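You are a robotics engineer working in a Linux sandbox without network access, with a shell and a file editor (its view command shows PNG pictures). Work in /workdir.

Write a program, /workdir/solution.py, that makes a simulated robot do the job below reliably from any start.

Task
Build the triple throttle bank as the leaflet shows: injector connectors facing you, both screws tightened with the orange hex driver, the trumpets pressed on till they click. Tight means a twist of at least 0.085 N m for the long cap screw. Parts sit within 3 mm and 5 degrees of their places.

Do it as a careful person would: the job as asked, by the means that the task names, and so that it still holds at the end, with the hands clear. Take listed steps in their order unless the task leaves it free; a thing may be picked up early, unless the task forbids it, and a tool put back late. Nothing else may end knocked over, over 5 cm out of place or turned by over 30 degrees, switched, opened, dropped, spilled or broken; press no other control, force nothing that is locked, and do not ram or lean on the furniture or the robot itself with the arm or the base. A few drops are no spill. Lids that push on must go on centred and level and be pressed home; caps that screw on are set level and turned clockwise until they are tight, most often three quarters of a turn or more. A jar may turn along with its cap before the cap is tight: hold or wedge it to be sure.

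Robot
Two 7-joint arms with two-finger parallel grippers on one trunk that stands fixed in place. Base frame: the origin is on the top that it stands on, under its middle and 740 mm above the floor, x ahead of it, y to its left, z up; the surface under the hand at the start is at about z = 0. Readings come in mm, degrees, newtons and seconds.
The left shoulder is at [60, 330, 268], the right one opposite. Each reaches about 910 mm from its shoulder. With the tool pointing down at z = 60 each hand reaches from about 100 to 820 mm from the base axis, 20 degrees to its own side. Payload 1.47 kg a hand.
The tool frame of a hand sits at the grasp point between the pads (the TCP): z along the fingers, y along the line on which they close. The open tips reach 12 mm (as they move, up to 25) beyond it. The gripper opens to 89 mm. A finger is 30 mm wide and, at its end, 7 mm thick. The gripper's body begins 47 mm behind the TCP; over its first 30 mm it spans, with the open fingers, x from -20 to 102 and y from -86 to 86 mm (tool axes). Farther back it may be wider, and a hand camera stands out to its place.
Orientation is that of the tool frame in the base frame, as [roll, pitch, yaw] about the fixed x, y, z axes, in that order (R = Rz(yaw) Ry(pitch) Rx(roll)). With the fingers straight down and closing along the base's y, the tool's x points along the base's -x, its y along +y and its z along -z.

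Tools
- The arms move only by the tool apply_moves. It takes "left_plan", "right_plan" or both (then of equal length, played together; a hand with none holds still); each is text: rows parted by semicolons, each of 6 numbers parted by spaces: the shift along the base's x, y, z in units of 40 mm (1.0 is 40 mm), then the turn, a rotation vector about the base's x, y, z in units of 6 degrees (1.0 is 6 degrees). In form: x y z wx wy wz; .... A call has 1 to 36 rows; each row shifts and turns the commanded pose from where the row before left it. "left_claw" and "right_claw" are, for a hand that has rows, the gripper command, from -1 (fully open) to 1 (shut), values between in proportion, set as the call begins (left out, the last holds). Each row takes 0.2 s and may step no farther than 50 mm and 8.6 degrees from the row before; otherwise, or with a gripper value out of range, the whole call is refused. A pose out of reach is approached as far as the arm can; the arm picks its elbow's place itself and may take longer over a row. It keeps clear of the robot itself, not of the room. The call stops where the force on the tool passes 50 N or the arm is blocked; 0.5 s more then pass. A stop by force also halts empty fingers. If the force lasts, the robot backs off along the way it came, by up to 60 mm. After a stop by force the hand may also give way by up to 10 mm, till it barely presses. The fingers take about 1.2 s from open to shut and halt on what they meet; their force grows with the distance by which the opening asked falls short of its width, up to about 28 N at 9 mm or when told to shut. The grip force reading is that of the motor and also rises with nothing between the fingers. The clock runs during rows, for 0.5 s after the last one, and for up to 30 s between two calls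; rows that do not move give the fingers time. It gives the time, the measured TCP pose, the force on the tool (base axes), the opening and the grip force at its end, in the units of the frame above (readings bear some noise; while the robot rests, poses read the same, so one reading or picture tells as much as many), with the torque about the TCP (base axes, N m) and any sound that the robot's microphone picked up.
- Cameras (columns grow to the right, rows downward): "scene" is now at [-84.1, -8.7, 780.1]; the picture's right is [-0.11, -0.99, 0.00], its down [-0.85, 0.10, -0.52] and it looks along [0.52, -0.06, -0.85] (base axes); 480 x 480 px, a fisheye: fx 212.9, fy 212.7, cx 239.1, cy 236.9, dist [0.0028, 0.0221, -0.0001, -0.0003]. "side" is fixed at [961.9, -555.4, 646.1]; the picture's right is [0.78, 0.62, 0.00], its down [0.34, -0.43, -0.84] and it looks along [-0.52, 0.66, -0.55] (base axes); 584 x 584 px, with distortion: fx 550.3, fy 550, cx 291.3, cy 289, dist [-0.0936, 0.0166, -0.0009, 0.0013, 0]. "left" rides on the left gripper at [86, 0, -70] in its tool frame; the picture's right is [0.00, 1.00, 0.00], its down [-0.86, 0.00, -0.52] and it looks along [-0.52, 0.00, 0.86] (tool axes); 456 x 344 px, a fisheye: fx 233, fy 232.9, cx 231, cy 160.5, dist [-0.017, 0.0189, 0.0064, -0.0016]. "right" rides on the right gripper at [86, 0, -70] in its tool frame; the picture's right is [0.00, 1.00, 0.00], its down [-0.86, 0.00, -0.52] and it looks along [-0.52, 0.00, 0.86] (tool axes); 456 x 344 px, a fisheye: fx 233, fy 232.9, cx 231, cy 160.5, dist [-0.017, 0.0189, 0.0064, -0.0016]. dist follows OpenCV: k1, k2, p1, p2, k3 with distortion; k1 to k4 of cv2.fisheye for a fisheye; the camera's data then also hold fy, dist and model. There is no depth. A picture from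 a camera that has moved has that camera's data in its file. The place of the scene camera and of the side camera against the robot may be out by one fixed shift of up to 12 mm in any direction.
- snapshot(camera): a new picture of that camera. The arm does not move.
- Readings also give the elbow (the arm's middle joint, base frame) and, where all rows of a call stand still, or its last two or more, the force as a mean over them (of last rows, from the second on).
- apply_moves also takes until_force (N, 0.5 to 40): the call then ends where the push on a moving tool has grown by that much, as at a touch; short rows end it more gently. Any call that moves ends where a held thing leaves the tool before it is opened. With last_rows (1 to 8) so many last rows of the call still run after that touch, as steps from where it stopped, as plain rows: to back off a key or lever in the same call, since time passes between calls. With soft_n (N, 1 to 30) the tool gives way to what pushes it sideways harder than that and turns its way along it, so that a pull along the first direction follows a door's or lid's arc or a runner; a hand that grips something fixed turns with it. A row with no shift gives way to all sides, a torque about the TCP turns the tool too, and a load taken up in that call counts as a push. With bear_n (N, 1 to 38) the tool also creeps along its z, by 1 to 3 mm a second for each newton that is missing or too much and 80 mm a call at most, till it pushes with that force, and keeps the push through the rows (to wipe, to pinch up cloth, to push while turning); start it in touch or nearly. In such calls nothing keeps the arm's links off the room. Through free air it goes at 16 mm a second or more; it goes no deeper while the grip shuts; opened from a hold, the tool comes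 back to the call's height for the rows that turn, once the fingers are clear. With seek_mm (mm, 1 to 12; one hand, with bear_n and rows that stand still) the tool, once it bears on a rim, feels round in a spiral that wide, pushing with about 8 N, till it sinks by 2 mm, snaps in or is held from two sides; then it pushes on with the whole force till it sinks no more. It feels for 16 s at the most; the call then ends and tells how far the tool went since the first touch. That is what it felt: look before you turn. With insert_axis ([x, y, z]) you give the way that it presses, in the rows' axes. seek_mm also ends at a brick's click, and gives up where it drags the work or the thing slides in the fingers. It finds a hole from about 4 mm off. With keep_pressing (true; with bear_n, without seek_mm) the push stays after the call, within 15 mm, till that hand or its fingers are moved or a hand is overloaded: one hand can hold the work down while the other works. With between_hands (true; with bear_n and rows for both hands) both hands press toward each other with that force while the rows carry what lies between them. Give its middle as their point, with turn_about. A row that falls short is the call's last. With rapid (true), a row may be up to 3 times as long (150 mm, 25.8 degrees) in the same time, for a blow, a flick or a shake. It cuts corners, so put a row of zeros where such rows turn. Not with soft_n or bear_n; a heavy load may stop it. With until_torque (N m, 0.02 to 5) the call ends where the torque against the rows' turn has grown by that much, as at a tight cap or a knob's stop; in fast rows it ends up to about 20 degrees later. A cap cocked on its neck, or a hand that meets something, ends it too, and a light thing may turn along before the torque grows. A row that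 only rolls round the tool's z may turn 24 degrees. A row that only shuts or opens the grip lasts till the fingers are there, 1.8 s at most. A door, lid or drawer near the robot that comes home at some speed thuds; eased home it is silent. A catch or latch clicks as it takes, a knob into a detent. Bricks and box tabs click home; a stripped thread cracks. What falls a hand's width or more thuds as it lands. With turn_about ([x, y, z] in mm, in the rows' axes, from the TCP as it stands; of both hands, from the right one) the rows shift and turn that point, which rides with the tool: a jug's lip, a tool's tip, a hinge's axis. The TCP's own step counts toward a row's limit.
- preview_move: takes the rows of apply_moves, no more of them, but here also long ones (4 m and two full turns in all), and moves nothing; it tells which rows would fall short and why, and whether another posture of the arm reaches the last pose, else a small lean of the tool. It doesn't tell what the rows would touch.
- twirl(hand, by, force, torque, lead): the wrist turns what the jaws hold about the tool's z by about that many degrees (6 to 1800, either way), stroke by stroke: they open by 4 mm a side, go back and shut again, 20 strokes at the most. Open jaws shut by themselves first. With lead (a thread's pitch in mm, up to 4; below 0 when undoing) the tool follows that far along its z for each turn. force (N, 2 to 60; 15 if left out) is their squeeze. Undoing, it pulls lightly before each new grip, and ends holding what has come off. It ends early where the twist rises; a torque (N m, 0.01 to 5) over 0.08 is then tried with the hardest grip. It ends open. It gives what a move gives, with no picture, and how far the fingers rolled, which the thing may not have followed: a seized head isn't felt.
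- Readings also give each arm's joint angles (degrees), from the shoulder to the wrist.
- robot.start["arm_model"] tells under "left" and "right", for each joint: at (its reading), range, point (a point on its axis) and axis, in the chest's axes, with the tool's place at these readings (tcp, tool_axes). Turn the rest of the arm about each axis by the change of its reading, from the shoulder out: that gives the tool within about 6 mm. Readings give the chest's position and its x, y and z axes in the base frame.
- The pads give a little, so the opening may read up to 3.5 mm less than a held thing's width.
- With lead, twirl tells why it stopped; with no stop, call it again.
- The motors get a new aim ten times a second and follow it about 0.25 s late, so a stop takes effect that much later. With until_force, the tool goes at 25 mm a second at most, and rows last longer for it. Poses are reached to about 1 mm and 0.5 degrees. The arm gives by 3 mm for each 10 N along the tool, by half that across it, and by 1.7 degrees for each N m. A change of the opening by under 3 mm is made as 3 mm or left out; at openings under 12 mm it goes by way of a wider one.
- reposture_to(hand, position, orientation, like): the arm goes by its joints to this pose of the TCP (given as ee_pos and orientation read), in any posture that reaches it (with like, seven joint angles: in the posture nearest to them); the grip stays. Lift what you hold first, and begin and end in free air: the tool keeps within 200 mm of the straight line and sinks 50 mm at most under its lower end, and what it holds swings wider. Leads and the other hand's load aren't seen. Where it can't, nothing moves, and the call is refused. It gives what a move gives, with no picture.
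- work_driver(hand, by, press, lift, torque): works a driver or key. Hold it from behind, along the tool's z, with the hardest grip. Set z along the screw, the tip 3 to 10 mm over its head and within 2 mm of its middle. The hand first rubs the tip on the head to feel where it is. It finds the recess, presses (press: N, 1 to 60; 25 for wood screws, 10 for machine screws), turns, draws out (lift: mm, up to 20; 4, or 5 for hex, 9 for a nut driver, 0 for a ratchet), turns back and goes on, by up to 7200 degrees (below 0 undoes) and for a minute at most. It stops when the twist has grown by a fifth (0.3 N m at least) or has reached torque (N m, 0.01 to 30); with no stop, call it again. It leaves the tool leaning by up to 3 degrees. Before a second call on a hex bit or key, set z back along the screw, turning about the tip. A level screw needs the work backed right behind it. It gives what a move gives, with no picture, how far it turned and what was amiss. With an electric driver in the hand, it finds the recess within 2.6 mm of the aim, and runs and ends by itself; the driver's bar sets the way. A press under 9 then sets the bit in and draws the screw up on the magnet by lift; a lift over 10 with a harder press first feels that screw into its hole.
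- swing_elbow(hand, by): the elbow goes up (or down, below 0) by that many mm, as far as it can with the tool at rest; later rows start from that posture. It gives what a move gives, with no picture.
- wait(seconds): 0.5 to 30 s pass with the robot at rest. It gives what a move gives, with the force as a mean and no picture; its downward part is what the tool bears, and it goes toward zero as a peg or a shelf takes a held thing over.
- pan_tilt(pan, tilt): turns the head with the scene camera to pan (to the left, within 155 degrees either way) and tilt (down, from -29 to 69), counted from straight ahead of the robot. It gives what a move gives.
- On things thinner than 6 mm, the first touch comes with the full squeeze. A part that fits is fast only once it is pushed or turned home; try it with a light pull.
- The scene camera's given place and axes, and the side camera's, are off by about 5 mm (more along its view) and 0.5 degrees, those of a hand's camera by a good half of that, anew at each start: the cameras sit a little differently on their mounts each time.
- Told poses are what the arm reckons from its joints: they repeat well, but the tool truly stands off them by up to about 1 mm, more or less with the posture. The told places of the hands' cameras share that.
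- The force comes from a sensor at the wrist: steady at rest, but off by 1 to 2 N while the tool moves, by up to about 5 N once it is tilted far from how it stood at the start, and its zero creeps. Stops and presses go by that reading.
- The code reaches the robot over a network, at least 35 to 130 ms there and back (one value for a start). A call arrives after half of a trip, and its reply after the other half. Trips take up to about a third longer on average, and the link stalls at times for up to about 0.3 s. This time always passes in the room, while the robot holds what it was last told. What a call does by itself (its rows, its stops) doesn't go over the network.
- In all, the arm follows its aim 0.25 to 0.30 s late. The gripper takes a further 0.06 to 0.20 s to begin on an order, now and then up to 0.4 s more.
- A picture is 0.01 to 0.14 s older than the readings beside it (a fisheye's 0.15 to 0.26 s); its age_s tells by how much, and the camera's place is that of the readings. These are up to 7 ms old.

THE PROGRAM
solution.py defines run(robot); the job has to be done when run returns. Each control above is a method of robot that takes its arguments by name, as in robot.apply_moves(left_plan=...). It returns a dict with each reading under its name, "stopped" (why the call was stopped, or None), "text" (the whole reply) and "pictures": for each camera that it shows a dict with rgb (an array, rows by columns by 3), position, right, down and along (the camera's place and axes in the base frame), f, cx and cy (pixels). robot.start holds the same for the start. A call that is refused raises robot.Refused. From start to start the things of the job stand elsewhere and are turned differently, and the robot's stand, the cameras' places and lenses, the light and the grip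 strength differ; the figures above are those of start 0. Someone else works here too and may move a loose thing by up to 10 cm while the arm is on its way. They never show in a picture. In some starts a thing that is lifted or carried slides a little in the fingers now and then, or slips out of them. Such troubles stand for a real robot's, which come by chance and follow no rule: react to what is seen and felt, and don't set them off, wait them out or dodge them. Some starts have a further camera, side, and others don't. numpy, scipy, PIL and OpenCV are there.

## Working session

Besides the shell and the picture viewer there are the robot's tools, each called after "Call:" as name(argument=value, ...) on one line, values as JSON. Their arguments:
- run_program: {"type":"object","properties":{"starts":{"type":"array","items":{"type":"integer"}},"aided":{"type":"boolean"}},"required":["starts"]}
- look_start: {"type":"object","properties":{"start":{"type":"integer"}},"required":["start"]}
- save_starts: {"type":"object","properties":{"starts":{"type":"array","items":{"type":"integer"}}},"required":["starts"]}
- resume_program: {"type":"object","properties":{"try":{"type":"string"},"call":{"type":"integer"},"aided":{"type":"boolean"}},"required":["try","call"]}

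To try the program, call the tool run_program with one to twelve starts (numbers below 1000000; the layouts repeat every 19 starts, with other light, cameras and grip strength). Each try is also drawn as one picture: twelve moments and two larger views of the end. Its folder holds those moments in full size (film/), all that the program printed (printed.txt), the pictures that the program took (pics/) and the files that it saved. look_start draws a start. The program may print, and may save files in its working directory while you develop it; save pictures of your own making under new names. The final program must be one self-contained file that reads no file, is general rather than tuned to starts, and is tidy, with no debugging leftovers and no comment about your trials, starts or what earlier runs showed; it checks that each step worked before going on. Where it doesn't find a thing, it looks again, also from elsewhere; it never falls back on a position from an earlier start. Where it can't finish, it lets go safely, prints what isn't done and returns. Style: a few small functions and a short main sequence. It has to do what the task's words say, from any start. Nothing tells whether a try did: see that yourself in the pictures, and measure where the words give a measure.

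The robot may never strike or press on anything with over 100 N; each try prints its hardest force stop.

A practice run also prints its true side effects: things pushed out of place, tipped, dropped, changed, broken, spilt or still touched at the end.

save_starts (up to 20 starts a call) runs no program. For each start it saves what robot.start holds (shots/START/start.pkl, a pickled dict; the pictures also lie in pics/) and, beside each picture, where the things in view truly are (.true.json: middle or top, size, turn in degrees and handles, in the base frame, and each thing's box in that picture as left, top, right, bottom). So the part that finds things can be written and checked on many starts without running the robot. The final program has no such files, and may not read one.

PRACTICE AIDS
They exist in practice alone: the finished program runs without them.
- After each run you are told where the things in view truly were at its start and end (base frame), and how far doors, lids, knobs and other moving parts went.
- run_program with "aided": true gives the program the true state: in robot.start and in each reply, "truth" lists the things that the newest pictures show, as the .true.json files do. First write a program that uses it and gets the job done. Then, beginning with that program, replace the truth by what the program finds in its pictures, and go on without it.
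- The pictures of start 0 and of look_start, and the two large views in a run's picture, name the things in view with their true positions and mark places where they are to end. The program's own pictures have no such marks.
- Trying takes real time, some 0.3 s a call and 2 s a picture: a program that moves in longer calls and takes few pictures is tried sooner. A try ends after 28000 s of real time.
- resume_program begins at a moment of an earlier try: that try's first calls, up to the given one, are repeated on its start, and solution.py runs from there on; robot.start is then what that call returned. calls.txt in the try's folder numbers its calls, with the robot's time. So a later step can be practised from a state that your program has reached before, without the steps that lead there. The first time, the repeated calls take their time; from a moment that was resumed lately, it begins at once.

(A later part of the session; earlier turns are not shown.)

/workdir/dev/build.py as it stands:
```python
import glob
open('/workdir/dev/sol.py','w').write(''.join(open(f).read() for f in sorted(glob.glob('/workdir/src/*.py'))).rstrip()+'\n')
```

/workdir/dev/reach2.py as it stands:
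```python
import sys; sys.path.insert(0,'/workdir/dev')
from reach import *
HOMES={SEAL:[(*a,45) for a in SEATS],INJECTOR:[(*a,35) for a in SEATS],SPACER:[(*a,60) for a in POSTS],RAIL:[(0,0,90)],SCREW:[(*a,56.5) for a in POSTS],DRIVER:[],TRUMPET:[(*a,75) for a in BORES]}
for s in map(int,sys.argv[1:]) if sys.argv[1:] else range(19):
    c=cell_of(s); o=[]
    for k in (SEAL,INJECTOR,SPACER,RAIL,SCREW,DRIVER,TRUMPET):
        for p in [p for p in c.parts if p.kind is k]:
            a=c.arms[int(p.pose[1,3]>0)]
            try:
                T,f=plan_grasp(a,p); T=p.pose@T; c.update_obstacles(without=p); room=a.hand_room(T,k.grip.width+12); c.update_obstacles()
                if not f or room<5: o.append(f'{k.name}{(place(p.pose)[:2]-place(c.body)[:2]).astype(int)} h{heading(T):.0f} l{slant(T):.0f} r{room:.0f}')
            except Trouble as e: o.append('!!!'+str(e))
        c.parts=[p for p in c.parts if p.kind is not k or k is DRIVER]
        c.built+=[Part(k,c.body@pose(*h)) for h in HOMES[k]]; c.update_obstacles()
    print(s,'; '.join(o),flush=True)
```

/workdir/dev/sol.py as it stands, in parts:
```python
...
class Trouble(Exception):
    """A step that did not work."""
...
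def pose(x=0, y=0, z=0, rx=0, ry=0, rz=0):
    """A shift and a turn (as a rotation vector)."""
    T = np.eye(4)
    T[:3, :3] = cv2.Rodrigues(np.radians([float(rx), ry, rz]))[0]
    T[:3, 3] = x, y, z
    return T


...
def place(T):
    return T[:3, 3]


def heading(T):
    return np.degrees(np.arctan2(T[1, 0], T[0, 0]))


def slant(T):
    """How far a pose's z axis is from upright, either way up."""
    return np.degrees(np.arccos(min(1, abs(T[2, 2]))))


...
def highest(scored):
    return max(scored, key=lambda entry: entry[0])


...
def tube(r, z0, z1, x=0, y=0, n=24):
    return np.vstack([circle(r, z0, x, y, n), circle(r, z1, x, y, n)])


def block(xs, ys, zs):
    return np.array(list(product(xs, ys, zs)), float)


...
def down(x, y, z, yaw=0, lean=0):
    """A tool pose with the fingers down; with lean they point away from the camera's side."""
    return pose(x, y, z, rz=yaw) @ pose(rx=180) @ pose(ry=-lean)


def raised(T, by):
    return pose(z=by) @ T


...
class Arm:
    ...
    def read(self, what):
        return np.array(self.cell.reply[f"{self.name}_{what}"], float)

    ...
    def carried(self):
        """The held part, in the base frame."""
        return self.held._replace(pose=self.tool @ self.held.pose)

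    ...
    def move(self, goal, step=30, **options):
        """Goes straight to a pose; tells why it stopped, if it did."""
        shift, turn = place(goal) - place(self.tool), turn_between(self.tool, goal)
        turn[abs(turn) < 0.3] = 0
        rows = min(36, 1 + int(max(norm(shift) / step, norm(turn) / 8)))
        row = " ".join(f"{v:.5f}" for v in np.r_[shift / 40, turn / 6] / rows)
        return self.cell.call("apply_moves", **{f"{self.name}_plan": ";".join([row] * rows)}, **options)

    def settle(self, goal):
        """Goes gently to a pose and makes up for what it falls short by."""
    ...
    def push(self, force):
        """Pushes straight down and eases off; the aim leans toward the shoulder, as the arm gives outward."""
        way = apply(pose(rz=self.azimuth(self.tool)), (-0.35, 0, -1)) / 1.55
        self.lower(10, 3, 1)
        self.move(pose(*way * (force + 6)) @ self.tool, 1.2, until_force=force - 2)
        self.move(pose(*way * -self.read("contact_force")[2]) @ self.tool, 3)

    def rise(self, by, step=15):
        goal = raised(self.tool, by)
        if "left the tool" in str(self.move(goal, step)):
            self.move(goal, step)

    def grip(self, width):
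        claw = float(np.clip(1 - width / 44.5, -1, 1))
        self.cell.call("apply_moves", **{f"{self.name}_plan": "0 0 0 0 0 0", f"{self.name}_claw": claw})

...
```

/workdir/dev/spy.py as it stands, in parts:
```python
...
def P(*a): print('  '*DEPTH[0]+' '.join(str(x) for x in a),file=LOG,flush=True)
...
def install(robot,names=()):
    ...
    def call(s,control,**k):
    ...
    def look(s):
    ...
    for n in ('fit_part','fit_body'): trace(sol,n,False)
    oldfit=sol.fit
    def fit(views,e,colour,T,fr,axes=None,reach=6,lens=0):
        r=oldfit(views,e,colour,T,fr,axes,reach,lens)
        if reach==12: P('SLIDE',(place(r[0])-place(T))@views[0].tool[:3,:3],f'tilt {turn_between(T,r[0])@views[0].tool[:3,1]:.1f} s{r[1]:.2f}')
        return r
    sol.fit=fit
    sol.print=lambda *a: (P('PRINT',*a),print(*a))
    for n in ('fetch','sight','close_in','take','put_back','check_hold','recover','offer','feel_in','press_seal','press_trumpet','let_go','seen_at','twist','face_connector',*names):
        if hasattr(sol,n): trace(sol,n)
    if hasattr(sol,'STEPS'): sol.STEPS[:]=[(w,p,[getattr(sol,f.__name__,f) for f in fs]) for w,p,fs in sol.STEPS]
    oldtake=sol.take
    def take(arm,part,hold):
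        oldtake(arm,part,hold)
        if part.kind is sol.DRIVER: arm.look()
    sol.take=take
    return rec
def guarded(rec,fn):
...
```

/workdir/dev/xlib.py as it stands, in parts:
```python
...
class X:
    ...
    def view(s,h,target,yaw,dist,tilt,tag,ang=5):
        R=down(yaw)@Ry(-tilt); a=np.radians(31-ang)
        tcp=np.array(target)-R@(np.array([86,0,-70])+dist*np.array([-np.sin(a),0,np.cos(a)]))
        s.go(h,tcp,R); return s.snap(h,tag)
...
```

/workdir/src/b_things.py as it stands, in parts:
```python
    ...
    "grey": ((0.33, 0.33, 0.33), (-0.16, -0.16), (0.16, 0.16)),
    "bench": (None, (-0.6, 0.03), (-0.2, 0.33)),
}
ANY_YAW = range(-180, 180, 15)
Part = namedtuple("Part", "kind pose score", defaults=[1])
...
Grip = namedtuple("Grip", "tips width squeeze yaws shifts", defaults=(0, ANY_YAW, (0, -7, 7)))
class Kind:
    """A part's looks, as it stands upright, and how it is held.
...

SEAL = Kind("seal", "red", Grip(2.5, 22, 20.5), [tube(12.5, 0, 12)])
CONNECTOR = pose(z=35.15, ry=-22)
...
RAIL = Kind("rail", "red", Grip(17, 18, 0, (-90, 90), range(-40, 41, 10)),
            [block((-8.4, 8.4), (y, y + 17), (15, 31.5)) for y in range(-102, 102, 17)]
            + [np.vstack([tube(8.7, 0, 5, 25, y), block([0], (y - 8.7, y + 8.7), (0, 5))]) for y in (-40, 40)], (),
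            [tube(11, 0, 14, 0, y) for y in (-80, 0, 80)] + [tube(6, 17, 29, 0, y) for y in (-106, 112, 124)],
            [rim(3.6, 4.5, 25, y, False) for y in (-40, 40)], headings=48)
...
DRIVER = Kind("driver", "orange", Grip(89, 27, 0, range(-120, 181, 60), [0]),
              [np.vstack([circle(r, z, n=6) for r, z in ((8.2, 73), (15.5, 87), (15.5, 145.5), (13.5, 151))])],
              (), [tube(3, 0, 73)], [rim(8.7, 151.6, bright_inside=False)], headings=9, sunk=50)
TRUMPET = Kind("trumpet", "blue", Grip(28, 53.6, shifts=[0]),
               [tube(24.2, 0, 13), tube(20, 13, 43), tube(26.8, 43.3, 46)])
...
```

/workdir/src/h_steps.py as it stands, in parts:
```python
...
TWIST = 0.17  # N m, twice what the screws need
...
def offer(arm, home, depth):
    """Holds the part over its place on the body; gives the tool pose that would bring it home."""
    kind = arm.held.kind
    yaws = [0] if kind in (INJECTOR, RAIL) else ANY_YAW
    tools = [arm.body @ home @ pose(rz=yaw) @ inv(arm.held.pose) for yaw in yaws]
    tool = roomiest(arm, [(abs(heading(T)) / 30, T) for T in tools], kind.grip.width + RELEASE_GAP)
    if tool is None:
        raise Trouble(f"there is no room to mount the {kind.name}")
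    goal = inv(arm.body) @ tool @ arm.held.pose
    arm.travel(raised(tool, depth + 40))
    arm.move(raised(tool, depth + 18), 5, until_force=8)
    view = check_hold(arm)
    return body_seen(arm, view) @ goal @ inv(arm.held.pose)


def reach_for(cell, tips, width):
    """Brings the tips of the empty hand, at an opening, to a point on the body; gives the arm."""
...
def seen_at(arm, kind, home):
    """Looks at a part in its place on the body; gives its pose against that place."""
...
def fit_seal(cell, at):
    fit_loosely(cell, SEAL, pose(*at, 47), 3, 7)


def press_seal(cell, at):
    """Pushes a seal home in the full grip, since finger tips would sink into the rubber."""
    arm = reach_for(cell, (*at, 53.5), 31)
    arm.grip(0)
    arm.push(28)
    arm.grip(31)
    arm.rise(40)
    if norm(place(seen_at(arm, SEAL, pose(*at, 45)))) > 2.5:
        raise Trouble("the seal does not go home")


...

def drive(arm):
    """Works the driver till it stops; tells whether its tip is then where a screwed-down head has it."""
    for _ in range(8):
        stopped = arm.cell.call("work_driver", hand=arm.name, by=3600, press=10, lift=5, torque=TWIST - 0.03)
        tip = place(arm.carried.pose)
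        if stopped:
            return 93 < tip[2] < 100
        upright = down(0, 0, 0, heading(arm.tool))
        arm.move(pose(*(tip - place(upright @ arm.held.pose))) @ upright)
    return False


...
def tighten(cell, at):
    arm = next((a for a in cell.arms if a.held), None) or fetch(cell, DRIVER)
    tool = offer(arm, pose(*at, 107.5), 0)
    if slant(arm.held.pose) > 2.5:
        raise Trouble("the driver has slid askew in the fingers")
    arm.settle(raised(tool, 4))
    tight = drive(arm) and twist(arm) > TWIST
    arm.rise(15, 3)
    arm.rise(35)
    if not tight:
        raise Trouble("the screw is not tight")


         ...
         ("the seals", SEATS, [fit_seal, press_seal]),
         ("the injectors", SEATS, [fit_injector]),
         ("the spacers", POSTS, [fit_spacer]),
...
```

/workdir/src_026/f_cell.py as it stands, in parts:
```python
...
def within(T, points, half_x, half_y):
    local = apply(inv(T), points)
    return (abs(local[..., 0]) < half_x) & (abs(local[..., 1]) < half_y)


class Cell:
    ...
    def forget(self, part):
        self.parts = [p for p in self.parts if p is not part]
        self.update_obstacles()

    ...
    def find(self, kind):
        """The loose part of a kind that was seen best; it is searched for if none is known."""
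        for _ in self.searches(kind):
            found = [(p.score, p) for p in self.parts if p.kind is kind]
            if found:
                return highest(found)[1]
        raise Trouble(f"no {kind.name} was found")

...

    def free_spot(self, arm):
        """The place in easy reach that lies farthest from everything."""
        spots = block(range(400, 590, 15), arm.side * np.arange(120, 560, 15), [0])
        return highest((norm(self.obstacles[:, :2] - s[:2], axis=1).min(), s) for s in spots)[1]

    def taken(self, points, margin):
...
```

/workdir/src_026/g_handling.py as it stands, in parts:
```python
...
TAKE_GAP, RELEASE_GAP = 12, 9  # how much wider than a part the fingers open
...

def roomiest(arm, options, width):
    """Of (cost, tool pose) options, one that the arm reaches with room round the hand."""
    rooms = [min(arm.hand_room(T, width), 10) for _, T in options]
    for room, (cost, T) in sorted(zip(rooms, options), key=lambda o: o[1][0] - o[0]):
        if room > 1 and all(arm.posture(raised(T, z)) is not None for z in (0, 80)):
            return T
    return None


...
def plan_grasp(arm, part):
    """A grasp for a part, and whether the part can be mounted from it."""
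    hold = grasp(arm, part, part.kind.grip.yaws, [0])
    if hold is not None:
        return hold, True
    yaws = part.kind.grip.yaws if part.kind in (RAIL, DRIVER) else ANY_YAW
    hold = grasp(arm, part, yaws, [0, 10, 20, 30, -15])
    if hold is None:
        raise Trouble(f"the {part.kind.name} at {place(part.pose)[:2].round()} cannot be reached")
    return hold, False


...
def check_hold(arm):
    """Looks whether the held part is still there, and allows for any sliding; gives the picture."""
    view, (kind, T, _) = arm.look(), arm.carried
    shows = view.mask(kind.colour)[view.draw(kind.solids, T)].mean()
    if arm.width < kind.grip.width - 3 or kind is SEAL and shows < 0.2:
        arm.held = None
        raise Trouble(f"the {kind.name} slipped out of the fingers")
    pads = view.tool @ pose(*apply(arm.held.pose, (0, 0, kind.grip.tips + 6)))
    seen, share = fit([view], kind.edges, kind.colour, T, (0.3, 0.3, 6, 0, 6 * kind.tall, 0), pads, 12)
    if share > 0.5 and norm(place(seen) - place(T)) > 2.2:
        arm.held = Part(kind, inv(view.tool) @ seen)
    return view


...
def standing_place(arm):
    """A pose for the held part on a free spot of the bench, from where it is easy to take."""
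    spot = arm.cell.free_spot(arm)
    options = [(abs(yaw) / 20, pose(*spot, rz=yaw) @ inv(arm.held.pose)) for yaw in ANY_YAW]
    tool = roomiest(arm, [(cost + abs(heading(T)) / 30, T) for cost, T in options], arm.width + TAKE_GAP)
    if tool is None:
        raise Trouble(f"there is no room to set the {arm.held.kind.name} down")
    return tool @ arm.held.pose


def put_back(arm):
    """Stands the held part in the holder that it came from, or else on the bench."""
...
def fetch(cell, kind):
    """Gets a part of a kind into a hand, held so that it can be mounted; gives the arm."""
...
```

```bash
cd /workdir && cp -r src src_034 && python3 - <<'EOF'
import re
def sub(f,a,b):
    s=open(f).read(); assert s.count(a)==1,(f,a,s.count(a)); open(f,'w').write(s.replace(a,b))
sub('src/b_things.py','Grip(2.5, 22, 20.5)','Grip(3.5, 22, 20.5)')
sub('src/b_things.py','''    "bench": (None,''','''    "black": ((-0.6, -0.2, -0.2), None, None),
    "bench": (None,''')
sub('src/b_things.py','''TRUMPET = Kind(''','''BIT = Kind("bit", "black", None, [tube(2.9, 0, 55)])
TRUMPET = Kind(''')
sub('src/g_handling.py','''    seen, share = fit([view], kind.edges, kind.colour, T, (0.3, 0.3, 6, 0, 6 * kind.tall, 0), pads, 12)
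    if share > 0.5 and norm(place(seen) - place(T)) > 2.2:
        arm.held = Part(kind, inv(view.tool) @ seen)
    return view
''','''    if kind is DRIVER:
        for _ in range(2):
            T, _ = fit([view], kind.edges, kind.colour, T, (0, 0, 6, 0, 0, 0), pads, 12)
            T, _ = fit([view], BIT.edges, BIT.colour, T, (0, 0, 0, 1, 3, 0), pads, 8)
    else:
        seen, share = fit([view], kind.edges, kind.colour, T, (0.3, 0.3, 6, 0, 6 * kind.tall, 0), pads, 12)
        T = seen if share > 0.5 and norm(place(seen) - place(T)) > 2.2 else T
    arm.held = Part(kind, inv(view.tool) @ T)
    return view
''')
sub('src/g_handling.py','''    if hold is None:
        raise Trouble(''','''    if hold is None:
        arm.cell.forget(part)
        raise Trouble(''')
sub('src/g_handling.py','''    spot = arm.cell.free_spot(arm)
    options = [(abs(yaw) / 20, pose(*spot, rz=yaw) @ inv(arm.held.pose)) for yaw in ANY_YAW]
    tool = roomiest(arm, [(cost + abs(heading(T)) / 30, T) for cost, T in options], arm.width + TAKE_GAP)
''','''    options = [(rank / 8 + abs(yaw) / 20, pose(*spot, rz=yaw) @ inv(arm.held.pose))
               for rank, spot in enumerate(arm.cell.free_spots(arm)) for yaw in ANY_YAW]
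    tool = roomiest(arm, [(cost + abs(heading(T)) / 30, T) for cost, T in options])
''')
sub('src/g_handling.py','def roomiest(arm, options, width):','def roomiest(arm, options, width=None):')
sub('src/f_cell.py','''    def free_spot(self, arm):
        """The place in easy reach that lies farthest from everything."""
        spots = block(range(400, 590, 15), arm.side * np.arange(120, 560, 15), [0])
        return highest((norm(self.obstacles[:, :2] - s[:2], axis=1).min(), s) for s in spots)[1]
''','''    def free_spots(self, arm):
        """The places in easy reach that lie farthest from everything."""
        spots = block(range(400, 590, 20), arm.side * np.arange(120, 540, 20), [0])
        return sorted(spots, key=lambda s: -norm(self.obstacles[:, :2] - s[:2], axis=1).min())[:20]
''')
sub('src/h_steps.py','''    view = check_hold(arm)
    return body_seen''','''    view = check_hold(arm)
    if slant(arm.held.pose) > 3:
        raise Trouble(f"the {kind.name} has slid askew in the fingers")
    return body_seen''')
sub('src/h_steps.py','''pose(*at, 47), 3, 7)''','''pose(*at, 48), 3, 6)''')
sub('src/h_steps.py','''    arm = reach_for(cell, (*at, 53.5), 31)
    arm.grip(0)
    arm.push(28)
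    arm.grip(31)
    arm.rise(40)
    if norm(place(seen_at(arm, SEAL, pose(*at, 45)))) > 2.5:
        raise Trouble("the seal does not go home")
''','''    for force in (28, 36):
        arm = reach_for(cell, (*at, 53.5), 31)
        arm.grip(0)
        arm.push(force)
        arm.grip(31)
        arm.rise(40)
        if seen_at(arm, SEAL, pose(*at, 45))[2, 3] < 0.7:
            return
    raise Trouble("the seal does not go home")


def make_room(cell, _):
    """Takes the rail away from the body's front, where the parts to come would hem it in."""
    if within(cell.body, place(cell.find(RAIL).pose), 105, 200):
        put_back(fetch(cell, RAIL))
''')
sub('src/h_steps.py','''def drive(arm):
    """Works the driver till it stops; tells whether its tip is then where a screwed-down head has it."""
    for _ in range(8):
        stopped = arm.cell.call("work_driver", hand=arm.name, by=3600, press=10, lift=5, torque=TWIST - 0.03)
        tip = place(arm.carried.pose)
        if stopped:
            return 93 < tip[2] < 100
        upright = down(0, 0, 0, heading(arm.tool))
        arm.move(pose(*(tip - place(upright @ arm.held.pose))) @ upright)
    return False
''','''def upright(arm, tool):
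    """The upright tool pose that has the driver's tip where the given one has it."""
    T = down(0, 0, 0, heading(tool))
    return pose(*(place(tool @ arm.held.pose) - place(T @ arm.held.pose))) @ T


def drive(arm):
    """Works the driver till it stops; tells whether its tip is then where a screwed-down head has it."""
    for _ in range(8):
        if arm.cell.call("work_driver", hand=arm.name, by=3600, press=10, lift=5, torque=TWIST - 0.03):
            return 93 < arm.carried.pose[2, 3] < 100
        arm.move(upright(arm, arm.tool))
    return False
''')
sub('src/h_steps.py','''    tool = offer(arm, pose(*at, 107.5), 0)
    if slant(arm.held.pose) > 2.5:
        raise Trouble("the driver has slid askew in the fingers")
    arm.settle(raised(tool, 4))
''','''    tool = upright(arm, offer(arm, pose(*at, 107.5), 52))  # at that height the bit shows against the rail
    arm.settle(raised(tool, 20))
    arm.settle(raised(tool, 4))
''')
sub('src/h_steps.py','''         ("the injectors",''','''         ("making room round the rail", [None], [make_room]),
         ("the injectors",''')
s=open('dev/spy.py').read()
s=s.replace('''        if reach==12: P('SLIDE',''','''        if reach==12 or colour=='black': P('SLIDE',colour,''')
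s=s.replace('''    oldtake=sol.take
    def take(arm,part,hold):
        oldtake(arm,part,hold)
        if part.kind is sol.DRIVER: arm.look()
    sol.take=take
''','')
s=s.replace("'face_connector',*names","'face_connector','make_room',*names")
open('dev/spy.py','w').write(s)
EOF
python3 dev/build.py && cd dev && python3 -c "import sol" && cd .. && cat solution.py
```

```text
import sys; sys.path.insert(0,'/workdir/dev')
import sol, spy
def run(robot): spy.guarded(spy.install(robot), sol.run)
```

```bash
cd /workdir && sed -i '/    arm.settle(raised(tool, 20))\n    arm.settle(raised(tool, 4))/d' src/h_steps.py && python3 - <<'EOF'
f='src/h_steps.py'; s=open(f).read()
s=s.replace('''    arm.settle(raised(tool, 20))
    arm.settle(raised(tool, 4))
''','''    arm.settle(raised(tool, 4))
'''); open(f,'w').write(s)
EOF
python3 dev/build.py
```

```text
(no output)
```

Call:
run_program(starts=[1,7,8,12,16,2], aided=true)

```text
start 1: the program ran to its end; ended at 1619 s after 995 calls; force stops 0; side effects: none; picture: runs/035_start1/film.png
truly, at the start (base frame, mm): seat seal middle [559.0, -392.0, 6.0], turned -163.0 degrees; rail injector middle [199.0, -340.0, 34.0], turned -175.0 degrees; seat seal middle [447.0, -214.0, 6.0], turned -64.0 degrees; rail injector middle [353.0, -325.0, 34.0], turned 162.0 degrees; seat seal middle [554.0, -96.0, 6.0], turned -162.0 degrees; rail injector middle [529.0, -513.0, 34.0], turned 79.0 degrees; rail spacer middle [588.0, -13.0, 15.0], turned 142.0 degrees; rail spacer middle [437.0, -439.0, 15.0], turned 24.0 degrees; fuel rail middle [497.0, 147.0, 16.0], turned 176.0 degrees; long cap screw middle [490.0, 203.0, 30.0], turned 90.0 degrees; long cap screw middle [490.0, 247.0, 30.0], turned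 90.0 degrees; intake trumpet middle [333.0, -104.0, 23.0], turned 3.0 degrees; intake trumpet middle [405.0, 250.0, 23.0], turned -159.0 degrees; intake trumpet middle [241.0, 312.0, 23.0], turned 142.0 degrees; large hex driver middle [570.0, 325.0, 80.0], turned 90.0 degrees; triple bank leaflet middle [162.0, -16.0, 133.0], turned 89.0 degrees
truly, at the end (base frame, mm): seat seal middle [450.0, -25.0, 51.0], turned -179.0 degrees; rail injector middle [457.0, 55.0, 69.0], turned 90.0 degrees; seat seal middle [450.0, -105.0, 51.0], turned -18.0 degrees; rail injector middle [458.0, -25.0, 69.0], turned 90.0 degrees; seat seal middle [450.0, 55.0, 51.0], turned -139.0 degrees; rail injector middle [457.0, -105.0, 69.0], turned 90.0 degrees; rail spacer middle [475.0, -65.0, 75.0], turned 112.0 degrees; rail spacer middle [475.0, 15.0, 75.0], turned 38.0 degrees; fuel rail middle [462.0, -13.0, 106.0], turned 90.0 degrees; long cap screw middle [475.0, 15.0, 76.0], turned 79.0 degrees; long cap screw middle [475.0, -65.0, 76.0], turned 69.0 degrees; intake trumpet middle [400.0, -105.0, 98.0], turned -162.0 degrees; intake trumpet middle [400.0, -25.0, 98.0], turned -144.0 degrees; intake trumpet middle [400.0, 55.0, 98.0], turned 111.0 degrees; large hex driver middle [570.0, 325.0, 80.0], turned 85.0 degrees
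Trouble: stopped (right hand): the held thing left the tool; the commanded pose is now the measured one.
Trouble: the seal slipped out of the fingers.
Trouble: the screw is not tight.
Trouble: the screw is not tight.

start 7: the program ran to its end; ended at 946 s after 901 calls; force stops 0; side effects: none; picture: runs/035_start7/film.png
truly, at the start (base frame, mm): seat seal middle [610.0, -118.0, 6.0], turned 53.0 degrees; rail injector middle [300.0, -322.0, 34.0], turned 9.0 degrees; seat seal middle [488.0, -360.0, 6.0], turned -12.0 degrees; rail injector middle [545.0, -303.0, 34.0], turned 119.0 degrees; seat seal middle [617.0, 49.0, 6.0], turned 19.0 degrees; rail injector middle [442.0, -244.0, 34.0], turned 71.0 degrees; rail spacer middle [487.0, -278.0, 15.0], turned 38.0 degrees; rail spacer middle [316.0, -110.0, 15.0], turned 173.0 degrees; fuel rail middle [532.0, -44.0, 16.0], turned 83.0 degrees; long cap screw middle [490.0, 203.0, 30.0], turned 90.0 degrees; long cap screw middle [490.0, 247.0, 30.0], turned 90.0 degrees; intake trumpet middle [384.0, 202.0, 23.0], turned 22.0 degrees; intake trumpet middle [276.0, 266.0, 23.0], turned 45.0 degrees; intake trumpet middle [267.0, 416.0, 23.0], turned -137.0 degrees; large hex driver middle [570.0, 325.0, 80.0], turned 90.0 degrees; triple bank leaflet middle [175.0, -36.0, 133.0], turned 86.0 degrees
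truly, at the end (base frame, mm): seat seal middle [450.0, 55.0, 51.0], turned 40.0 degrees; rail injector middle [457.0, -105.0, 69.0], turned 89.0 degrees; seat seal middle [450.0, -105.0, 51.0], turned -75.0 degrees; rail injector middle [457.0, 55.0, 69.0], turned 90.0 degrees; seat seal middle [450.0, -25.0, 51.0], turned 46.0 degrees; rail injector middle [457.0, -25.0, 69.0], turned 90.0 degrees; rail spacer middle [497.0, -280.0, 7.0], turned 87.0 degrees; rail spacer middle [475.0, -65.0, 75.0], turned 158.0 degrees; fuel rail middle [592.0, -508.0, 16.0], turned 90.0 degrees; long cap screw middle [490.0, 203.0, 30.0], turned 90.0 degrees; long cap screw middle [490.0, 247.0, 30.0], turned 90.0 degrees; intake trumpet middle [384.0, 202.0, 23.0], turned 22.0 degrees; intake trumpet middle [276.0, 266.0, 23.0], turned 45.0 degrees; intake trumpet middle [267.0, 416.0, 23.0], turned -137.0 degrees; large hex driver middle [570.0, 325.0, 80.0], turned 90.0 degrees
Trouble: the seal was missed.
Trouble: the seal was missed.
Trouble: the injector has slid askew in the fingers.
Trouble: stopped (right hand): the held thing left the tool; the commanded pose is now the measured one.
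Trouble: the spacer slipped out of the fingers.
Trouble: no spacer could be picked up.
Trouble: no spacer could be picked up.
Trouble: no spacer could be picked up.
Trouble: no spacer could be picked up.
Trouble: no spacer could be picked up.
Trouble: no spacer could be picked up.
Not done: the spacers, the rail, putting the screws in, tightening the screws, putting the driver back, setting the connectors straight, the trumpets

start 8: the program ran to its end; ended at 223 s after 194 calls; force stops 0; side effects: none; picture: runs/035_start8/film.png
truly, at the start (base frame, mm): seat seal middle [600.0, -117.0, 6.0], turned -31.0 degrees; rail injector middle [468.0, -214.0, 34.0], turned -9.0 degrees; seat seal middle [332.0, -153.0, 6.0], turned 15.0 degrees; rail injector middle [524.0, -292.0, 34.0], turned 92.0 degrees; seat seal middle [538.0, -72.0, 6.0], turned -99.0 degrees; rail injector middle [601.0, -179.0, 34.0], turned -108.0 degrees; rail spacer middle [587.0, -322.0, 15.0], turned 154.0 degrees; rail spacer middle [511.0, -185.0, 15.0], turned 2.0 degrees; fuel rail middle [532.0, 108.0, 16.0], turned 81.0 degrees; long cap screw middle [490.0, 303.0, 30.0], turned 90.0 degrees; long cap screw middle [490.0, 347.0, 30.0], turned 90.0 degrees; intake trumpet middle [566.0, 286.0, 23.0], turned -76.0 degrees; intake trumpet middle [273.0, 294.0, 23.0], turned 13.0 degrees; intake trumpet middle [432.0, 419.0, 23.0], turned 160.0 degrees; triple bank leaflet middle [180.0, 32.0, 133.0], turned 90.0 degrees; large hex driver middle [570.0, 425.0, 80.0], turned 90.0 degrees
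truly, at the end (base frame, mm): seat seal middle [450.0, -5.0, 51.0], turned -91.0 degrees; rail injector middle [468.0, -214.0, 34.0], turned -9.0 degrees; seat seal middle [450.0, 75.0, 51.0], turned 16.0 degrees; rail injector middle [524.0, -292.0, 34.0], turned 92.0 degrees; seat seal middle [499.0, -142.0, 6.0], turned -94.0 degrees; rail injector middle [601.0, -179.0, 34.0], turned -108.0 degrees; rail spacer middle [587.0, -322.0, 15.0], turned 154.0 degrees; rail spacer middle [511.0, -185.0, 15.0], turned 2.0 degrees; fuel rail middle [532.0, 108.0, 16.0], turned 81.0 degrees; long cap screw middle [490.0, 303.0, 30.0], turned 90.0 degrees; long cap screw middle [490.0, 347.0, 30.0], turned 90.0 degrees; intake trumpet middle [566.0, 286.0, 23.0], turned -76.0 degrees; intake trumpet middle [273.0, 294.0, 23.0], turned 13.0 degrees; intake trumpet middle [432.0, 419.0, 23.0], turned 160.0 degrees; large hex driver middle [570.0, 425.0, 80.0], turned 90.0 degrees
Trouble: the right hand has no free way to [ 192. -609.  107.].
Trouble: the right hand has no free way to [ 192. -609.  107.].
Trouble: the right hand has no free way to [ 192. -609.  107.].
Trouble: the right hand has no free way to [ 192. -609.  107.].
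Trouble: the right hand has no free way to [ 192. -609.  107.].
Trouble: the right hand has no free way to [ 192. -609.  107.].
Not done: the seals, making room round the rail, the injectors, the spacers, the rail, putting the screws in, tightening the screws, putting the driver back, setting the connectors straight, the trumpets

start 12: the program ran to its end; ended at 1733 s after 900 calls; force stops 0; side effects: none; picture: runs/035_start12/film.png
truly, at the start (base frame, mm): seat seal middle [523.0, -241.0, 6.0], turned -160.0 degrees; rail injector middle [527.0, -294.0, 34.0], turned -50.0 degrees; seat seal middle [625.0, -205.0, 6.0], turned 11.0 degrees; rail injector middle [452.0, -202.0, 34.0], turned 28.0 degrees; seat seal middle [606.0, -351.0, 6.0], turned -86.0 degrees; rail injector middle [336.0, -392.0, 34.0], turned 1.0 degrees; rail spacer middle [406.0, -450.0, 15.0], turned 22.0 degrees; rail spacer middle [238.0, -310.0, 15.0], turned -153.0 degrees; fuel rail middle [557.0, 13.0, 16.0], turned -115.0 degrees; long cap screw middle [490.0, 203.0, 30.0], turned 90.0 degrees; long cap screw middle [490.0, 247.0, 30.0], turned 90.0 degrees; intake trumpet middle [371.0, 221.0, 23.0], turned 153.0 degrees; intake trumpet middle [388.0, 371.0, 23.0], turned -129.0 degrees; intake trumpet middle [490.0, 461.0, 23.0], turned 140.0 degrees; triple bank leaflet middle [191.0, -27.0, 133.0], turned 94.0 degrees; large hex driver middle [570.0, 325.0, 80.0], turned 90.0 degrees
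truly, at the end (base frame, mm): seat seal middle [450.0, 55.0, 51.0], turned -133.0 degrees; rail injector middle [457.0, -105.0, 69.0], turned 90.0 degrees; seat seal middle [450.0, -25.0, 51.0], turned -19.0 degrees; rail injector middle [457.0, 55.0, 69.0], turned 89.0 degrees; seat seal middle [450.0, -105.0, 51.0], turned -86.0 degrees; rail injector middle [457.0, -25.0, 69.0], turned 91.0 degrees; rail spacer middle [475.0, -65.0, 75.0], turned 23.0 degrees; rail spacer middle [475.0, 15.0, 75.0], turned -142.0 degrees; fuel rail middle [462.0, -14.0, 106.0], turned 90.0 degrees; long cap screw middle [475.0, 15.0, 76.0], turned 86.0 degrees; long cap screw middle [475.0, -65.0, 76.0], turned 73.0 degrees; intake trumpet middle [400.0, 55.0, 98.0], turned 167.0 degrees; intake trumpet middle [400.0, -25.0, 98.0], turned -129.0 degrees; intake trumpet middle [400.0, -105.0, 98.0], turned 125.0 degrees; large hex driver middle [570.0, 325.0, 80.0], turned 90.0 degrees
Trouble: the screw is not tight.
Trouble: the screw is not tight.

start 16: the program ran to its end; ended at 1686 s after 1014 calls; force stops 0; side effects: none; picture: runs/035_start16/film.png
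truly, at the start (base frame, mm): seat seal middle [598.0, -318.0, 6.0], turned -103.0 degrees; rail injector middle [392.0, -425.0, 34.0], turned -110.0 degrees; seat seal middle [544.0, -344.0, 6.0], turned -67.0 degrees; rail injector middle [500.0, -167.0, 34.0], turned -29.0 degrees; seat seal middle [554.0, -139.0, 6.0], turned -153.0 degrees; rail injector middle [213.0, -321.0, 34.0], turned 23.0 degrees; rail spacer middle [514.0, -247.0, 15.0], turned 171.0 degrees; rail spacer middle [451.0, -329.0, 15.0], turned 120.0 degrees; fuel rail middle [531.0, 16.0, 16.0], turned -80.0 degrees; long cap screw middle [490.0, 203.0, 30.0], turned 90.0 degrees; long cap screw middle [490.0, 247.0, 30.0], turned 90.0 degrees; intake trumpet middle [468.0, 325.0, 23.0], turned 101.0 degrees; intake trumpet middle [281.0, 393.0, 23.0], turned 111.0 degrees; intake trumpet middle [378.0, 413.0, 23.0], turned -24.0 degrees; large hex driver middle [570.0, 325.0, 80.0], turned 90.0 degrees; triple bank leaflet middle [191.0, -41.0, 133.0], turned 85.0 degrees
truly, at the end (base frame, mm): seat seal middle [450.0, -25.0, 51.0], turned -121.0 degrees; rail injector middle [457.0, -25.0, 69.0], turned 89.0 degrees; seat seal middle [450.0, 55.0, 51.0], turned -50.0 degrees; rail injector middle [457.0, -105.0, 69.0], turned 91.0 degrees; seat seal middle [450.0, -105.0, 51.0], turned -136.0 degrees; rail injector middle [457.0, 55.0, 69.0], turned 89.0 degrees; rail spacer middle [475.0, -65.0, 75.0], turned 172.0 degrees; rail spacer middle [475.0, 15.0, 75.0], turned 119.0 degrees; fuel rail middle [463.0, -13.0, 106.0], turned 90.0 degrees; long cap screw middle [475.0, 15.0, 76.0], turned 80.0 degrees; long cap screw middle [475.0, -65.0, 76.0], turned 65.0 degrees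; intake trumpet middle [400.0, -25.0, 98.0], turned 146.0 degrees; intake trumpet middle [400.0, 55.0, 98.0], turned 80.0 degrees; intake trumpet middle [400.0, -105.0, 98.0], turned -39.0 degrees; large hex driver middle [568.0, 325.0, 80.0], turned 88.0 degrees
Trouble: the injector has slid askew in the fingers.
Trouble: the screw is not tight.
Trouble: the screw is not tight.

start 2: the program ran to its end; ended at 228 s after 172 calls; force stops 0; side effects: none; picture: runs/035_start2/film.png
truly, at the start (base frame, mm): seat seal middle [481.0, -207.0, 6.0], turned 26.0 degrees; rail injector middle [482.0, -442.0, 34.0], turned 102.0 degrees; seat seal middle [616.0, -122.0, 6.0], turned -103.0 degrees; rail injector middle [610.0, -223.0, 34.0], turned 153.0 degrees; seat seal middle [221.0, -348.0, 6.0], turned -172.0 degrees; rail injector middle [299.0, -462.0, 34.0], turned -89.0 degrees; rail spacer middle [581.0, -294.0, 15.0], turned 137.0 degrees; rail spacer middle [526.0, -110.0, 15.0], turned 101.0 degrees; fuel rail middle [604.0, 64.0, 16.0], turned 94.0 degrees; long cap screw middle [490.0, 203.0, 30.0], turned 90.0 degrees; long cap screw middle [490.0, 247.0, 30.0], turned 90.0 degrees; intake trumpet middle [426.0, 152.0, 23.0], turned -34.0 degrees; intake trumpet middle [285.0, 290.0, 23.0], turned 53.0 degrees; intake trumpet middle [390.0, 268.0, 23.0], turned 78.0 degrees; triple bank leaflet middle [228.0, -74.0, 133.0], turned 97.0 degrees; large hex driver middle [570.0, 325.0, 80.0], turned 90.0 degrees
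truly, at the end (base frame, mm): seat seal middle [450.0, -25.0, 52.0], turned -34.0 degrees; rail injector middle [482.0, -442.0, 34.0], turned 102.0 degrees; seat seal middle [450.0, -105.0, 52.0], turned -134.0 degrees; rail injector middle [610.0, -223.0, 34.0], turned 153.0 degrees; seat seal middle [221.0, -348.0, 6.0], turned -172.0 degrees; rail injector middle [299.0, -462.0, 34.0], turned -89.0 degrees; rail spacer middle [581.0, -294.0, 15.0], turned 137.0 degrees; rail spacer middle [526.0, -110.0, 15.0], turned 101.0 degrees; fuel rail middle [604.0, 64.0, 16.0], turned 94.0 degrees; long cap screw middle [490.0, 203.0, 30.0], turned 90.0 degrees; long cap screw middle [490.0, 247.0, 30.0], turned 90.0 degrees; intake trumpet middle [426.0, 152.0, 23.0], turned -34.0 degrees; intake trumpet middle [285.0, 290.0, 23.0], turned 53.0 degrees; intake trumpet middle [390.0, 268.0, 23.0], turned 78.0 degrees; large hex driver middle [570.0, 325.0, 80.0], turned 90.0 degrees
Trouble: the right hand has no free way to [ 220. -346.  108.].
Trouble: the right hand has no free way to [ 220. -346.  108.].
Trouble: the right hand has no free way to [ 220. -346.  108.].
Trouble: the right hand has no free way to [ 220. -346.  108.].
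Trouble: the right hand has no free way to [ 220. -346.  108.].
Trouble: the right hand has no free way to [ 220. -346.  108.].
Not done: the seals, making room round the rail, the injectors, the spacers, the rail, putting the screws in, tightening the screws, putting the driver back, setting the connectors straight, the trumpets
```

```bash
cd /workdir; tail -32 runs/035_start2/trace.txt | cut -c1-200 | head -22; echo ------; grep -n "> fetch\|> sight\|< sight\|PRINT" runs/035_start8/trace.txt | cut -c1-160 | head -30; echo -----; for r in 1 12 16; do echo start $r; grep -h "HELD driver\|SLIDE black\|work_\|< twist\|PRINT" runs/035_start$r/trace.txt | sed "s/{'by'[^}]*}//" | cut -c1-190; done
```

```text
    ! sight the right hand has no free way to [ 220. -346.  108.]
  ! fetch the right hand has no free way to [ 220. -346.  108.]
PRINT Trouble: the right hand has no free way to [ 220. -346.  108.].
> recover 
  #170 213s apply r [449.1 -24.7 238.7 h0.1] F [-0.2  0.1  0.2] w 31.3  
> fetch  seal
  > sight right seal[218.6 -345.8 0.0 h0.0] s0.39
    ! sight the right hand has no free way to [ 220. -346.  108.]
  ! fetch the right hand has no free way to [ 220. -346.  108.]
PRINT Trouble: the right hand has no free way to [ 220. -346.  108.].
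> recover 
  #171 218s apply r [449.6 -24.3 299.0 h0.2] F [0.  0.  0.5] w 31.3  
> fetch  seal
  > sight right seal[218.6 -345.8 0.0 h0.0] s0.39
    ! sight the right hand has no free way to [ 220. -346.  108.]
  ! fetch the right hand has no free way to [ 220. -346.  108.]
PRINT Trouble: the right hand has no free way to [ 220. -346.  108.].
> recover 
> fetch  seal
  > sight right seal[218.6 -345.8 0.0 h0.0] s0.39
    ! sight the right hand has no free way to [ 220. -346.  108.]
  ! fetch the right hand has no free way to [ 220. -346.  108.]
------
52:> fetch  seal
53:  > sight right seal[598.9 -116.9 0.0 h0.0] s0.59
57:  < sight seal[599.3 -117.8 -0.0 h-0.0] s1.00
128:> fetch  seal
129:  > sight right seal[536.9 -71.7 0.0 h0.0] s0.69
133:  < sight seal[537.2 -71.6 -0.0 h0.0] s1.00
146:  > sight right seal[330.5 -152.5 0.0 h0.0] s0.53
151:  < sight seal[330.6 -152.6 -0.0 h-0.0] s1.00
230:> fetch  seal
231:  > sight right seal[290.1 -608.7 0.0 h0.0] s-0.10
234:  > sight right seal[192.5 -609.0 0.0 h0.0] s-0.10
237:PRINT Trouble: the right hand has no free way to [ 192. -609.  107.].
240:> fetch  seal
241:  > sight right seal[192.5 -609.0 0.0 h0.0] s-0.10
244:PRINT Trouble: the right hand has no free way to [ 192. -609.  107.].
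247:> fetch  seal
248:  > sight right seal[192.5 -609.0 0.0 h0.0] s-0.10
251:PRINT Trouble: the right hand has no free way to [ 192. -609.  107.].
253:> fetch  seal
254:  > sight right seal[192.5 -609.0 0.0 h0.0] s-0.10
257:PRINT Trouble: the right hand has no free way to [ 192. -609.  107.].
259:> fetch  seal
260:  > sight right seal[192.5 -609.0 0.0 h0.0] s-0.10
263:PRINT Trouble: the right hand has no free way to [ 192. -609.  107.].
265:> fetch  seal
266:  > sight right seal[192.5 -609.0 0.0 h0.0] s-0.10
269:PRINT Trouble: the right hand has no free way to [ 192. -609.  107.].
270:PRINT Not done: the seals, making room round the rail, the injectors, the spacers, the rail, putting the screws in, tightening the screws, putting the drive
-----
start 1
PRINT Trouble: stopped (right hand): the held thing left the tool; the commanded pose is now the measured one.
PRINT Trouble: the seal slipped out of the fingers.
    #641 HELD driver err(tool) [-1.1  0.5 -1.1] tilt 1 dyaw -30 w 26.8
    SLIDE black [-0.3 -0.9  0. ] tilt -0.2 s0.71
    SLIDE black [-0. -0. -0.] tilt -0.0 s0.71
#645 818s work_ l [473.6 -62.1 225.4 h144.0] F [-1.3 -0.2 -0.6] w 26.8  {'turned': 392.0}
#647 870s work_ l [475.2 -63.4 225.6 h142.5 t0.7] F [-1.1 -0.5 -1.2] w 26.8  {'turned': 502.0}
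#649 930s work_ l [473.9 -62.9 222.8 h145.2 t1.7] F [-1.2 -0.4 -0.6] w 26.8  {'turned': 624.0}
#651 950s work_ l [474.7 -64.0 216.7 h-73.6 t3.1] F [-0.8 -0.9  0.7] w 26.8  {'stopped': 'the twist has grown', 'turned': 67.0}
PRINT Trouble: the screw is not tight.
      #657 HELD driver err(tool) [-3.   0.3  3.7] tilt 3 dyaw -30 w 26.8
      SLIDE black [-4.4 -0.6 -0.1] tilt -2.6 s0.78
      SLIDE black [-1.2 -0.  -0.1] tilt -0.7 s0.76
    #687 HELD driver err(tool) [-0.4  1.9 -0.9] tilt 2 dyaw -91 w 26.8
    SLIDE black [ 1.2  2.8 -0. ] tilt 0.7 s0.69
    SLIDE black [ 0.2  0.1 -0. ] tilt 0.1 s0.69
#689 1022s work_ l [477.9 -63.9 212.3 h-80.6 t2.6] F [-1.1 -0.6  1. ] w 26.8  {'stopped': 'the twist has grown', 'turned': 33.0}
< twist 0.25
    #699 HELD driver err(tool) [-0.6  1.  -1.6] tilt 1 dyaw -91 w 26.8
    SLIDE black [-0.1 -1.5  0. ] tilt -0.1 s0.71
    SLIDE black [-0.1 -0.   0. ] tilt -0.0 s0.71
#703 1095s work_ l [474.7 15.9 222.7 h-176.5 t2.4] F [-0.9 -0.9 -0.1] w 26.8  {'turned': 443.0}
#705 1144s work_ l [473.8 17.3 221.5 h172.3 t2.3] F [-0.9 -0.6 -0.7] w 26.8  {'turned': 371.0}
#707 1193s work_ l [473.9 17.4 221.1 h173.3 t1.6] F [-0.9 -0.6 -0.7] w 26.8  {'turned': 332.0}
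#709 1249s work_ l [475.2 15.6 214.9 h-179.3 t0.8] F [-1.  -0.6  0.2] w 26.8  {'stopped': 'the twist has grown', 'turned': 737.0}
PRINT Trouble: the screw is not tight.
      #715 HELD driver err(tool) [-1.6  0.9  1.1] tilt 3 dyaw -91 w 26.8
      SLIDE black [-4.5 -0.2 -0. ] tilt -2.7 s0.83
      SLIDE black [-0.1  0.  -0. ] tilt -0.1 s0.78
    #752 HELD driver err(tool) [-1.2  0.8 -0.5] tilt 1 dyaw -90 w 26.8
    SLIDE black [-0.2  0.8  0. ] tilt -0.1 s0.71
    SLIDE black [-0.1  0.   0. ] tilt -0.0 s0.71
#755 1328s work_ l [474.6 17.4 211.9 h-11.5 t0.5] F [-1.2 -0.6  0.8] w 26.8  {'stopped': 'the twist has grown', 'turned': 0.0}
< twist 0.19
    #764 HELD driver err(tool) [-1.   1.4  4.1] tilt 0 dyaw -89 w 26.8
    SLIDE black [-0.6 -0.9 -0. ] tilt -0.3 s0.70
    SLIDE black [-0. -0. -0.] tilt -0.0 s0.70
start 12
    #556 HELD driver err(tool) [ 0.8  0.8 -0.9] tilt 0 dyaw -30 w 26.9
    SLIDE black [ 0.1  0.3 -0. ] tilt 0.1 s0.73
    SLIDE black [-0. -0.  0.] tilt -0.0 s0.73
#562 779s work_ l [474.4 -63.5 222.2 h145.0 t0.6] F [-0.3  0.  -0.9] w 26.9  {'hardest press of base, trunk or arm so far': '35 N', 'turned': 392.0}
#564 827s work_ l [473.7 -62.2 223.3 h137.3 t1.0] F [-0.2  0.1 -1.4] w 26.9  {'hardest press of base, trunk or arm so far': '35 N', 'turned': 322.0}
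#566 891s work_ l [476.8 -62.3 218.3 h-41.6 t1.1] F [-0.3  0.2 -0.2] w 26.9  {'stopped': 'the bit has found no recess', 'hardest press of base, trunk or arm so far': '35 N', 'turned': 0.0}
PRINT Trouble: the screw is not tight.
      #571 HELD driver err(tool) [-0.2  1.6 -1.2] tilt 2 dyaw -30 w 26.9
      SLIDE black [-2.6  0.1 -0. ] tilt -1.6 s0.71
      SLIDE black [-0.3 -0.  -0. ] tilt -0.2 s0.69
    #602 HELD driver err(tool) [ 0.8  0.9 -0.4] tilt 1 dyaw -30 w 27.1
    SLIDE black [ 1.3 -0.5 -0. ] tilt 0.7 s0.73
    SLIDE black [ 0.2  0.  -0. ] tilt 0.1 s0.73
#607 1010s work_ l [474.5 -66.2 218.5 h-85.1 t0.8] F [-0.2  0.2 -0.9] w 26.9  {'stopped': 'the bit has found no recess', 'hardest press of base, trunk or arm so far': '35 N', 'turned': 0.0}
PRINT Trouble: the screw is not tight.
      #612 HELD driver err(tool) [ 0.4  1.  -1.3] tilt 0 dyaw -30 w 26.9
      SLIDE black [-0.1  0.7  0. ] tilt -0.1 s0.71
      SLIDE black [-0.  0.  0.] tilt -0.0 s0.71
    #641 HELD driver err(tool) [ 0.1  1.  -0.1] tilt 0 dyaw -30 w 26.9
    SLIDE black [-0.2 -1.1 -0. ] tilt -0.1 s0.71
    SLIDE black [-0.1 -0.  -0. ] tilt -0.0 s0.73
#647 1126s work_ l [472.6 -65.1 219.1 h147.0 t0.6] F [ 0.1  0.1 -1.3] w 26.9  {'hardest press of base, trunk or arm so far': '35 N', 'turned': 41.0}
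#649 1174s work_ l [473.6 -63.1 218.3 h139.3 t0.3] F [ 0.1  0.2 -1.3] w 26.9  {'hardest press of base, trunk or arm so far': '35 N', 'turned': 322.0}
#651 1188s work_ l [473.2 -64.4 211.2 h168.6 t0.3] F [-0.1  0.2 -0.3] w 26.9  {'stopped': 'the twist has grown', 'hardest press of base, trunk or arm so far': '35 N', 'turned': 259.0}
< twist 0.24
    #663 HELD driver err(tool) [ 0.6  0.8 -0.4] tilt 1 dyaw -30 w 26.9
    SLIDE black [-1.3  1.  -0. ] tilt -0.8 s0.71
    SLIDE black [-0.2  0.  -0. ] tilt -0.1 s0.71
#669 1272s work_ l [473.7 16.5 223.8 h171.8 t0.8] F [-0.3  0.5 -1.6] w 26.9  {'hardest press of base, trunk or arm so far': '35 N', 'turned': 352.0}
#671 1321s work_ l [474.5 16.1 219.9 h172.5 t1.0] F [-0.2  0.8 -1.5] w 26.9  {'hardest press of base, trunk or arm so far': '35 N', 'turned': 270.0}
#673 1370s work_ l [472.9 16.0 218.9 h176.6 t0.9] F [ 0.2  0.4 -1.2] w 26.9  {'hardest press of base, trunk or arm so far': '35 N', 'turned': 281.0}
#675 1418s work_ l [472.2 16.5 220.5 h171.4 t1.3] F [ 0.3  0.5 -1.4] w 26.9  {'hardest press of base, trunk or arm so far': '35 N', 'turned': 311.0}
#677 1445s work_ l [473.4 17.1 210.9 h-178.2 t1.3] F [ 0.5  0.3 -0.4] w 26.9  {'stopped': 'the twist has grown', 'hardest press of base, trunk or arm so far': '35 N', 'turned': 125.0}
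< twist 0.18
    #689 HELD driver err(tool) [-0.9  0.8 -1.1] tilt 1 dyaw -30 w 26.9
    SLIDE black [-2.1 -0.  -0.1] tilt -1.3 s0.77
    SLIDE black [-0.2 -0.  -0. ] tilt -0.1 s0.73
start 16
PRINT Trouble: the injector has slid askew in the fingers.
    #666 HELD driver err(tool) [ 0.4  0.4 -0.1] tilt 0 dyaw -30 w 26.8
    SLIDE black [-0.7 -0.3 -0. ] tilt -0.4 s0.75
    SLIDE black [-0.1  0.  -0. ] tilt -0.1 s0.75
#668 889s work_ l [472.9 -63.8 224.6 h145.0 t0.4] F [ 0.3  0.2 -0.9] w 26.8  {'turned': 392.0}
#670 944s work_ l [473.3 -64.2 218.5 h161.0 t0.9] F [ 0.3  0.8 -0.9] w 26.8  {'turned': 1211.0}
#672 992s work_ l [473.8 -64.6 213.2 h-79.8 t1.7] F [0.6 0.1 0.1] w 26.8  {'stopped': 'the twist has grown', 'turned': 136.0}
< twist 0.27
    #684 HELD driver err(tool) [0.1 0.4 0.8] tilt 1 dyaw -30 w 26.8
    SLIDE black [-3.   0.7 -0.1] tilt -1.8 s0.71
    SLIDE black [-0.1 -0.  -0. ] tilt -0.1 s0.71
#690 1061s work_ l [475.1 15.3 222.4 h-6.6 t2.7] F [-0.2  1.   5.4] w 26.8  {'stopped': 'the bit has found no recess', 'turned': 0.0}
PRINT Trouble: the screw is not tight.
      #695 HELD driver err(tool) [-0.4 -0.4 -0.2] tilt 0 dyaw -30 w 26.8
      SLIDE black [0.1 0.2 0. ] tilt 0.0 s0.71
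      SLIDE black [0. 0. 0.] tilt 0.0 s0.71
    #725 HELD driver err(tool) [ 0.9  0.4 -0.7] tilt 0 dyaw -30 w 26.8
    SLIDE black [-0.4  0.  -0. ] tilt -0.2 s0.75
    SLIDE black [-0. -0. -0.] tilt -0.0 s0.75
#727 1177s work_ l [473.1 15.0 222.9 h173.8 t0.8] F [ 0.5  0.1 -1.2] w 26.8  {'turned': 512.0}
#729 1225s work_ l [472.6 16.6 230.5 h179.3 t1.2] F [ 0.3  0.  -1.1] w 26.8  {'turned': 302.0}
#731 1282s work_ l [473.0 15.9 224.5 h-178.6 t1.1] F [ 0.2  0.  -1. ] w 26.8  {'turned': 684.0}
#733 1305s work_ l [474.1 15.5 218.8 h-61.9 t1.7] F [ 0.4 -0.4  0.3] w 26.8  {'stopped': 'the twist has grown', 'turned': 20.0}
PRINT Trouble: the screw is not tight.
      #738 HELD driver err(tool) [ 0.1 -0.9  6.6] tilt 1 dyaw -30 w 26.8
      SLIDE black [-2.2 -0.3 -0. ] tilt -1.2 s0.70
      SLIDE black [-0.2 -0.  -0. ] tilt -0.1 s0.70
    #768 HELD driver err(tool) [ 0.6 -0.6  2.4] tilt 2 dyaw -89 w 26.8
    SLIDE black [ 2.6  0.3 -0. ] tilt 1.5 s0.75
    SLIDE black [ 0.4  0.  -0. ] tilt 0.2 s0.75
#774 1380s work_ l [472.1 16.1 215.0 h-10.8 t1.4] F [ 0.  -0.1  0.3] w 26.8  {'stopped': 'the twist has grown', 'turned': 3.0}
< twist 0.24
    #783 HELD driver err(tool) [-0.4 -0.3  0.4] tilt 0 dyaw -90 w 26.8
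    SLIDE black [-0.6  0.2  0. ] tilt -0.3 s0.73
    SLIDE black [-0.1  0.   0. ] tilt -0.0 s0.73
```

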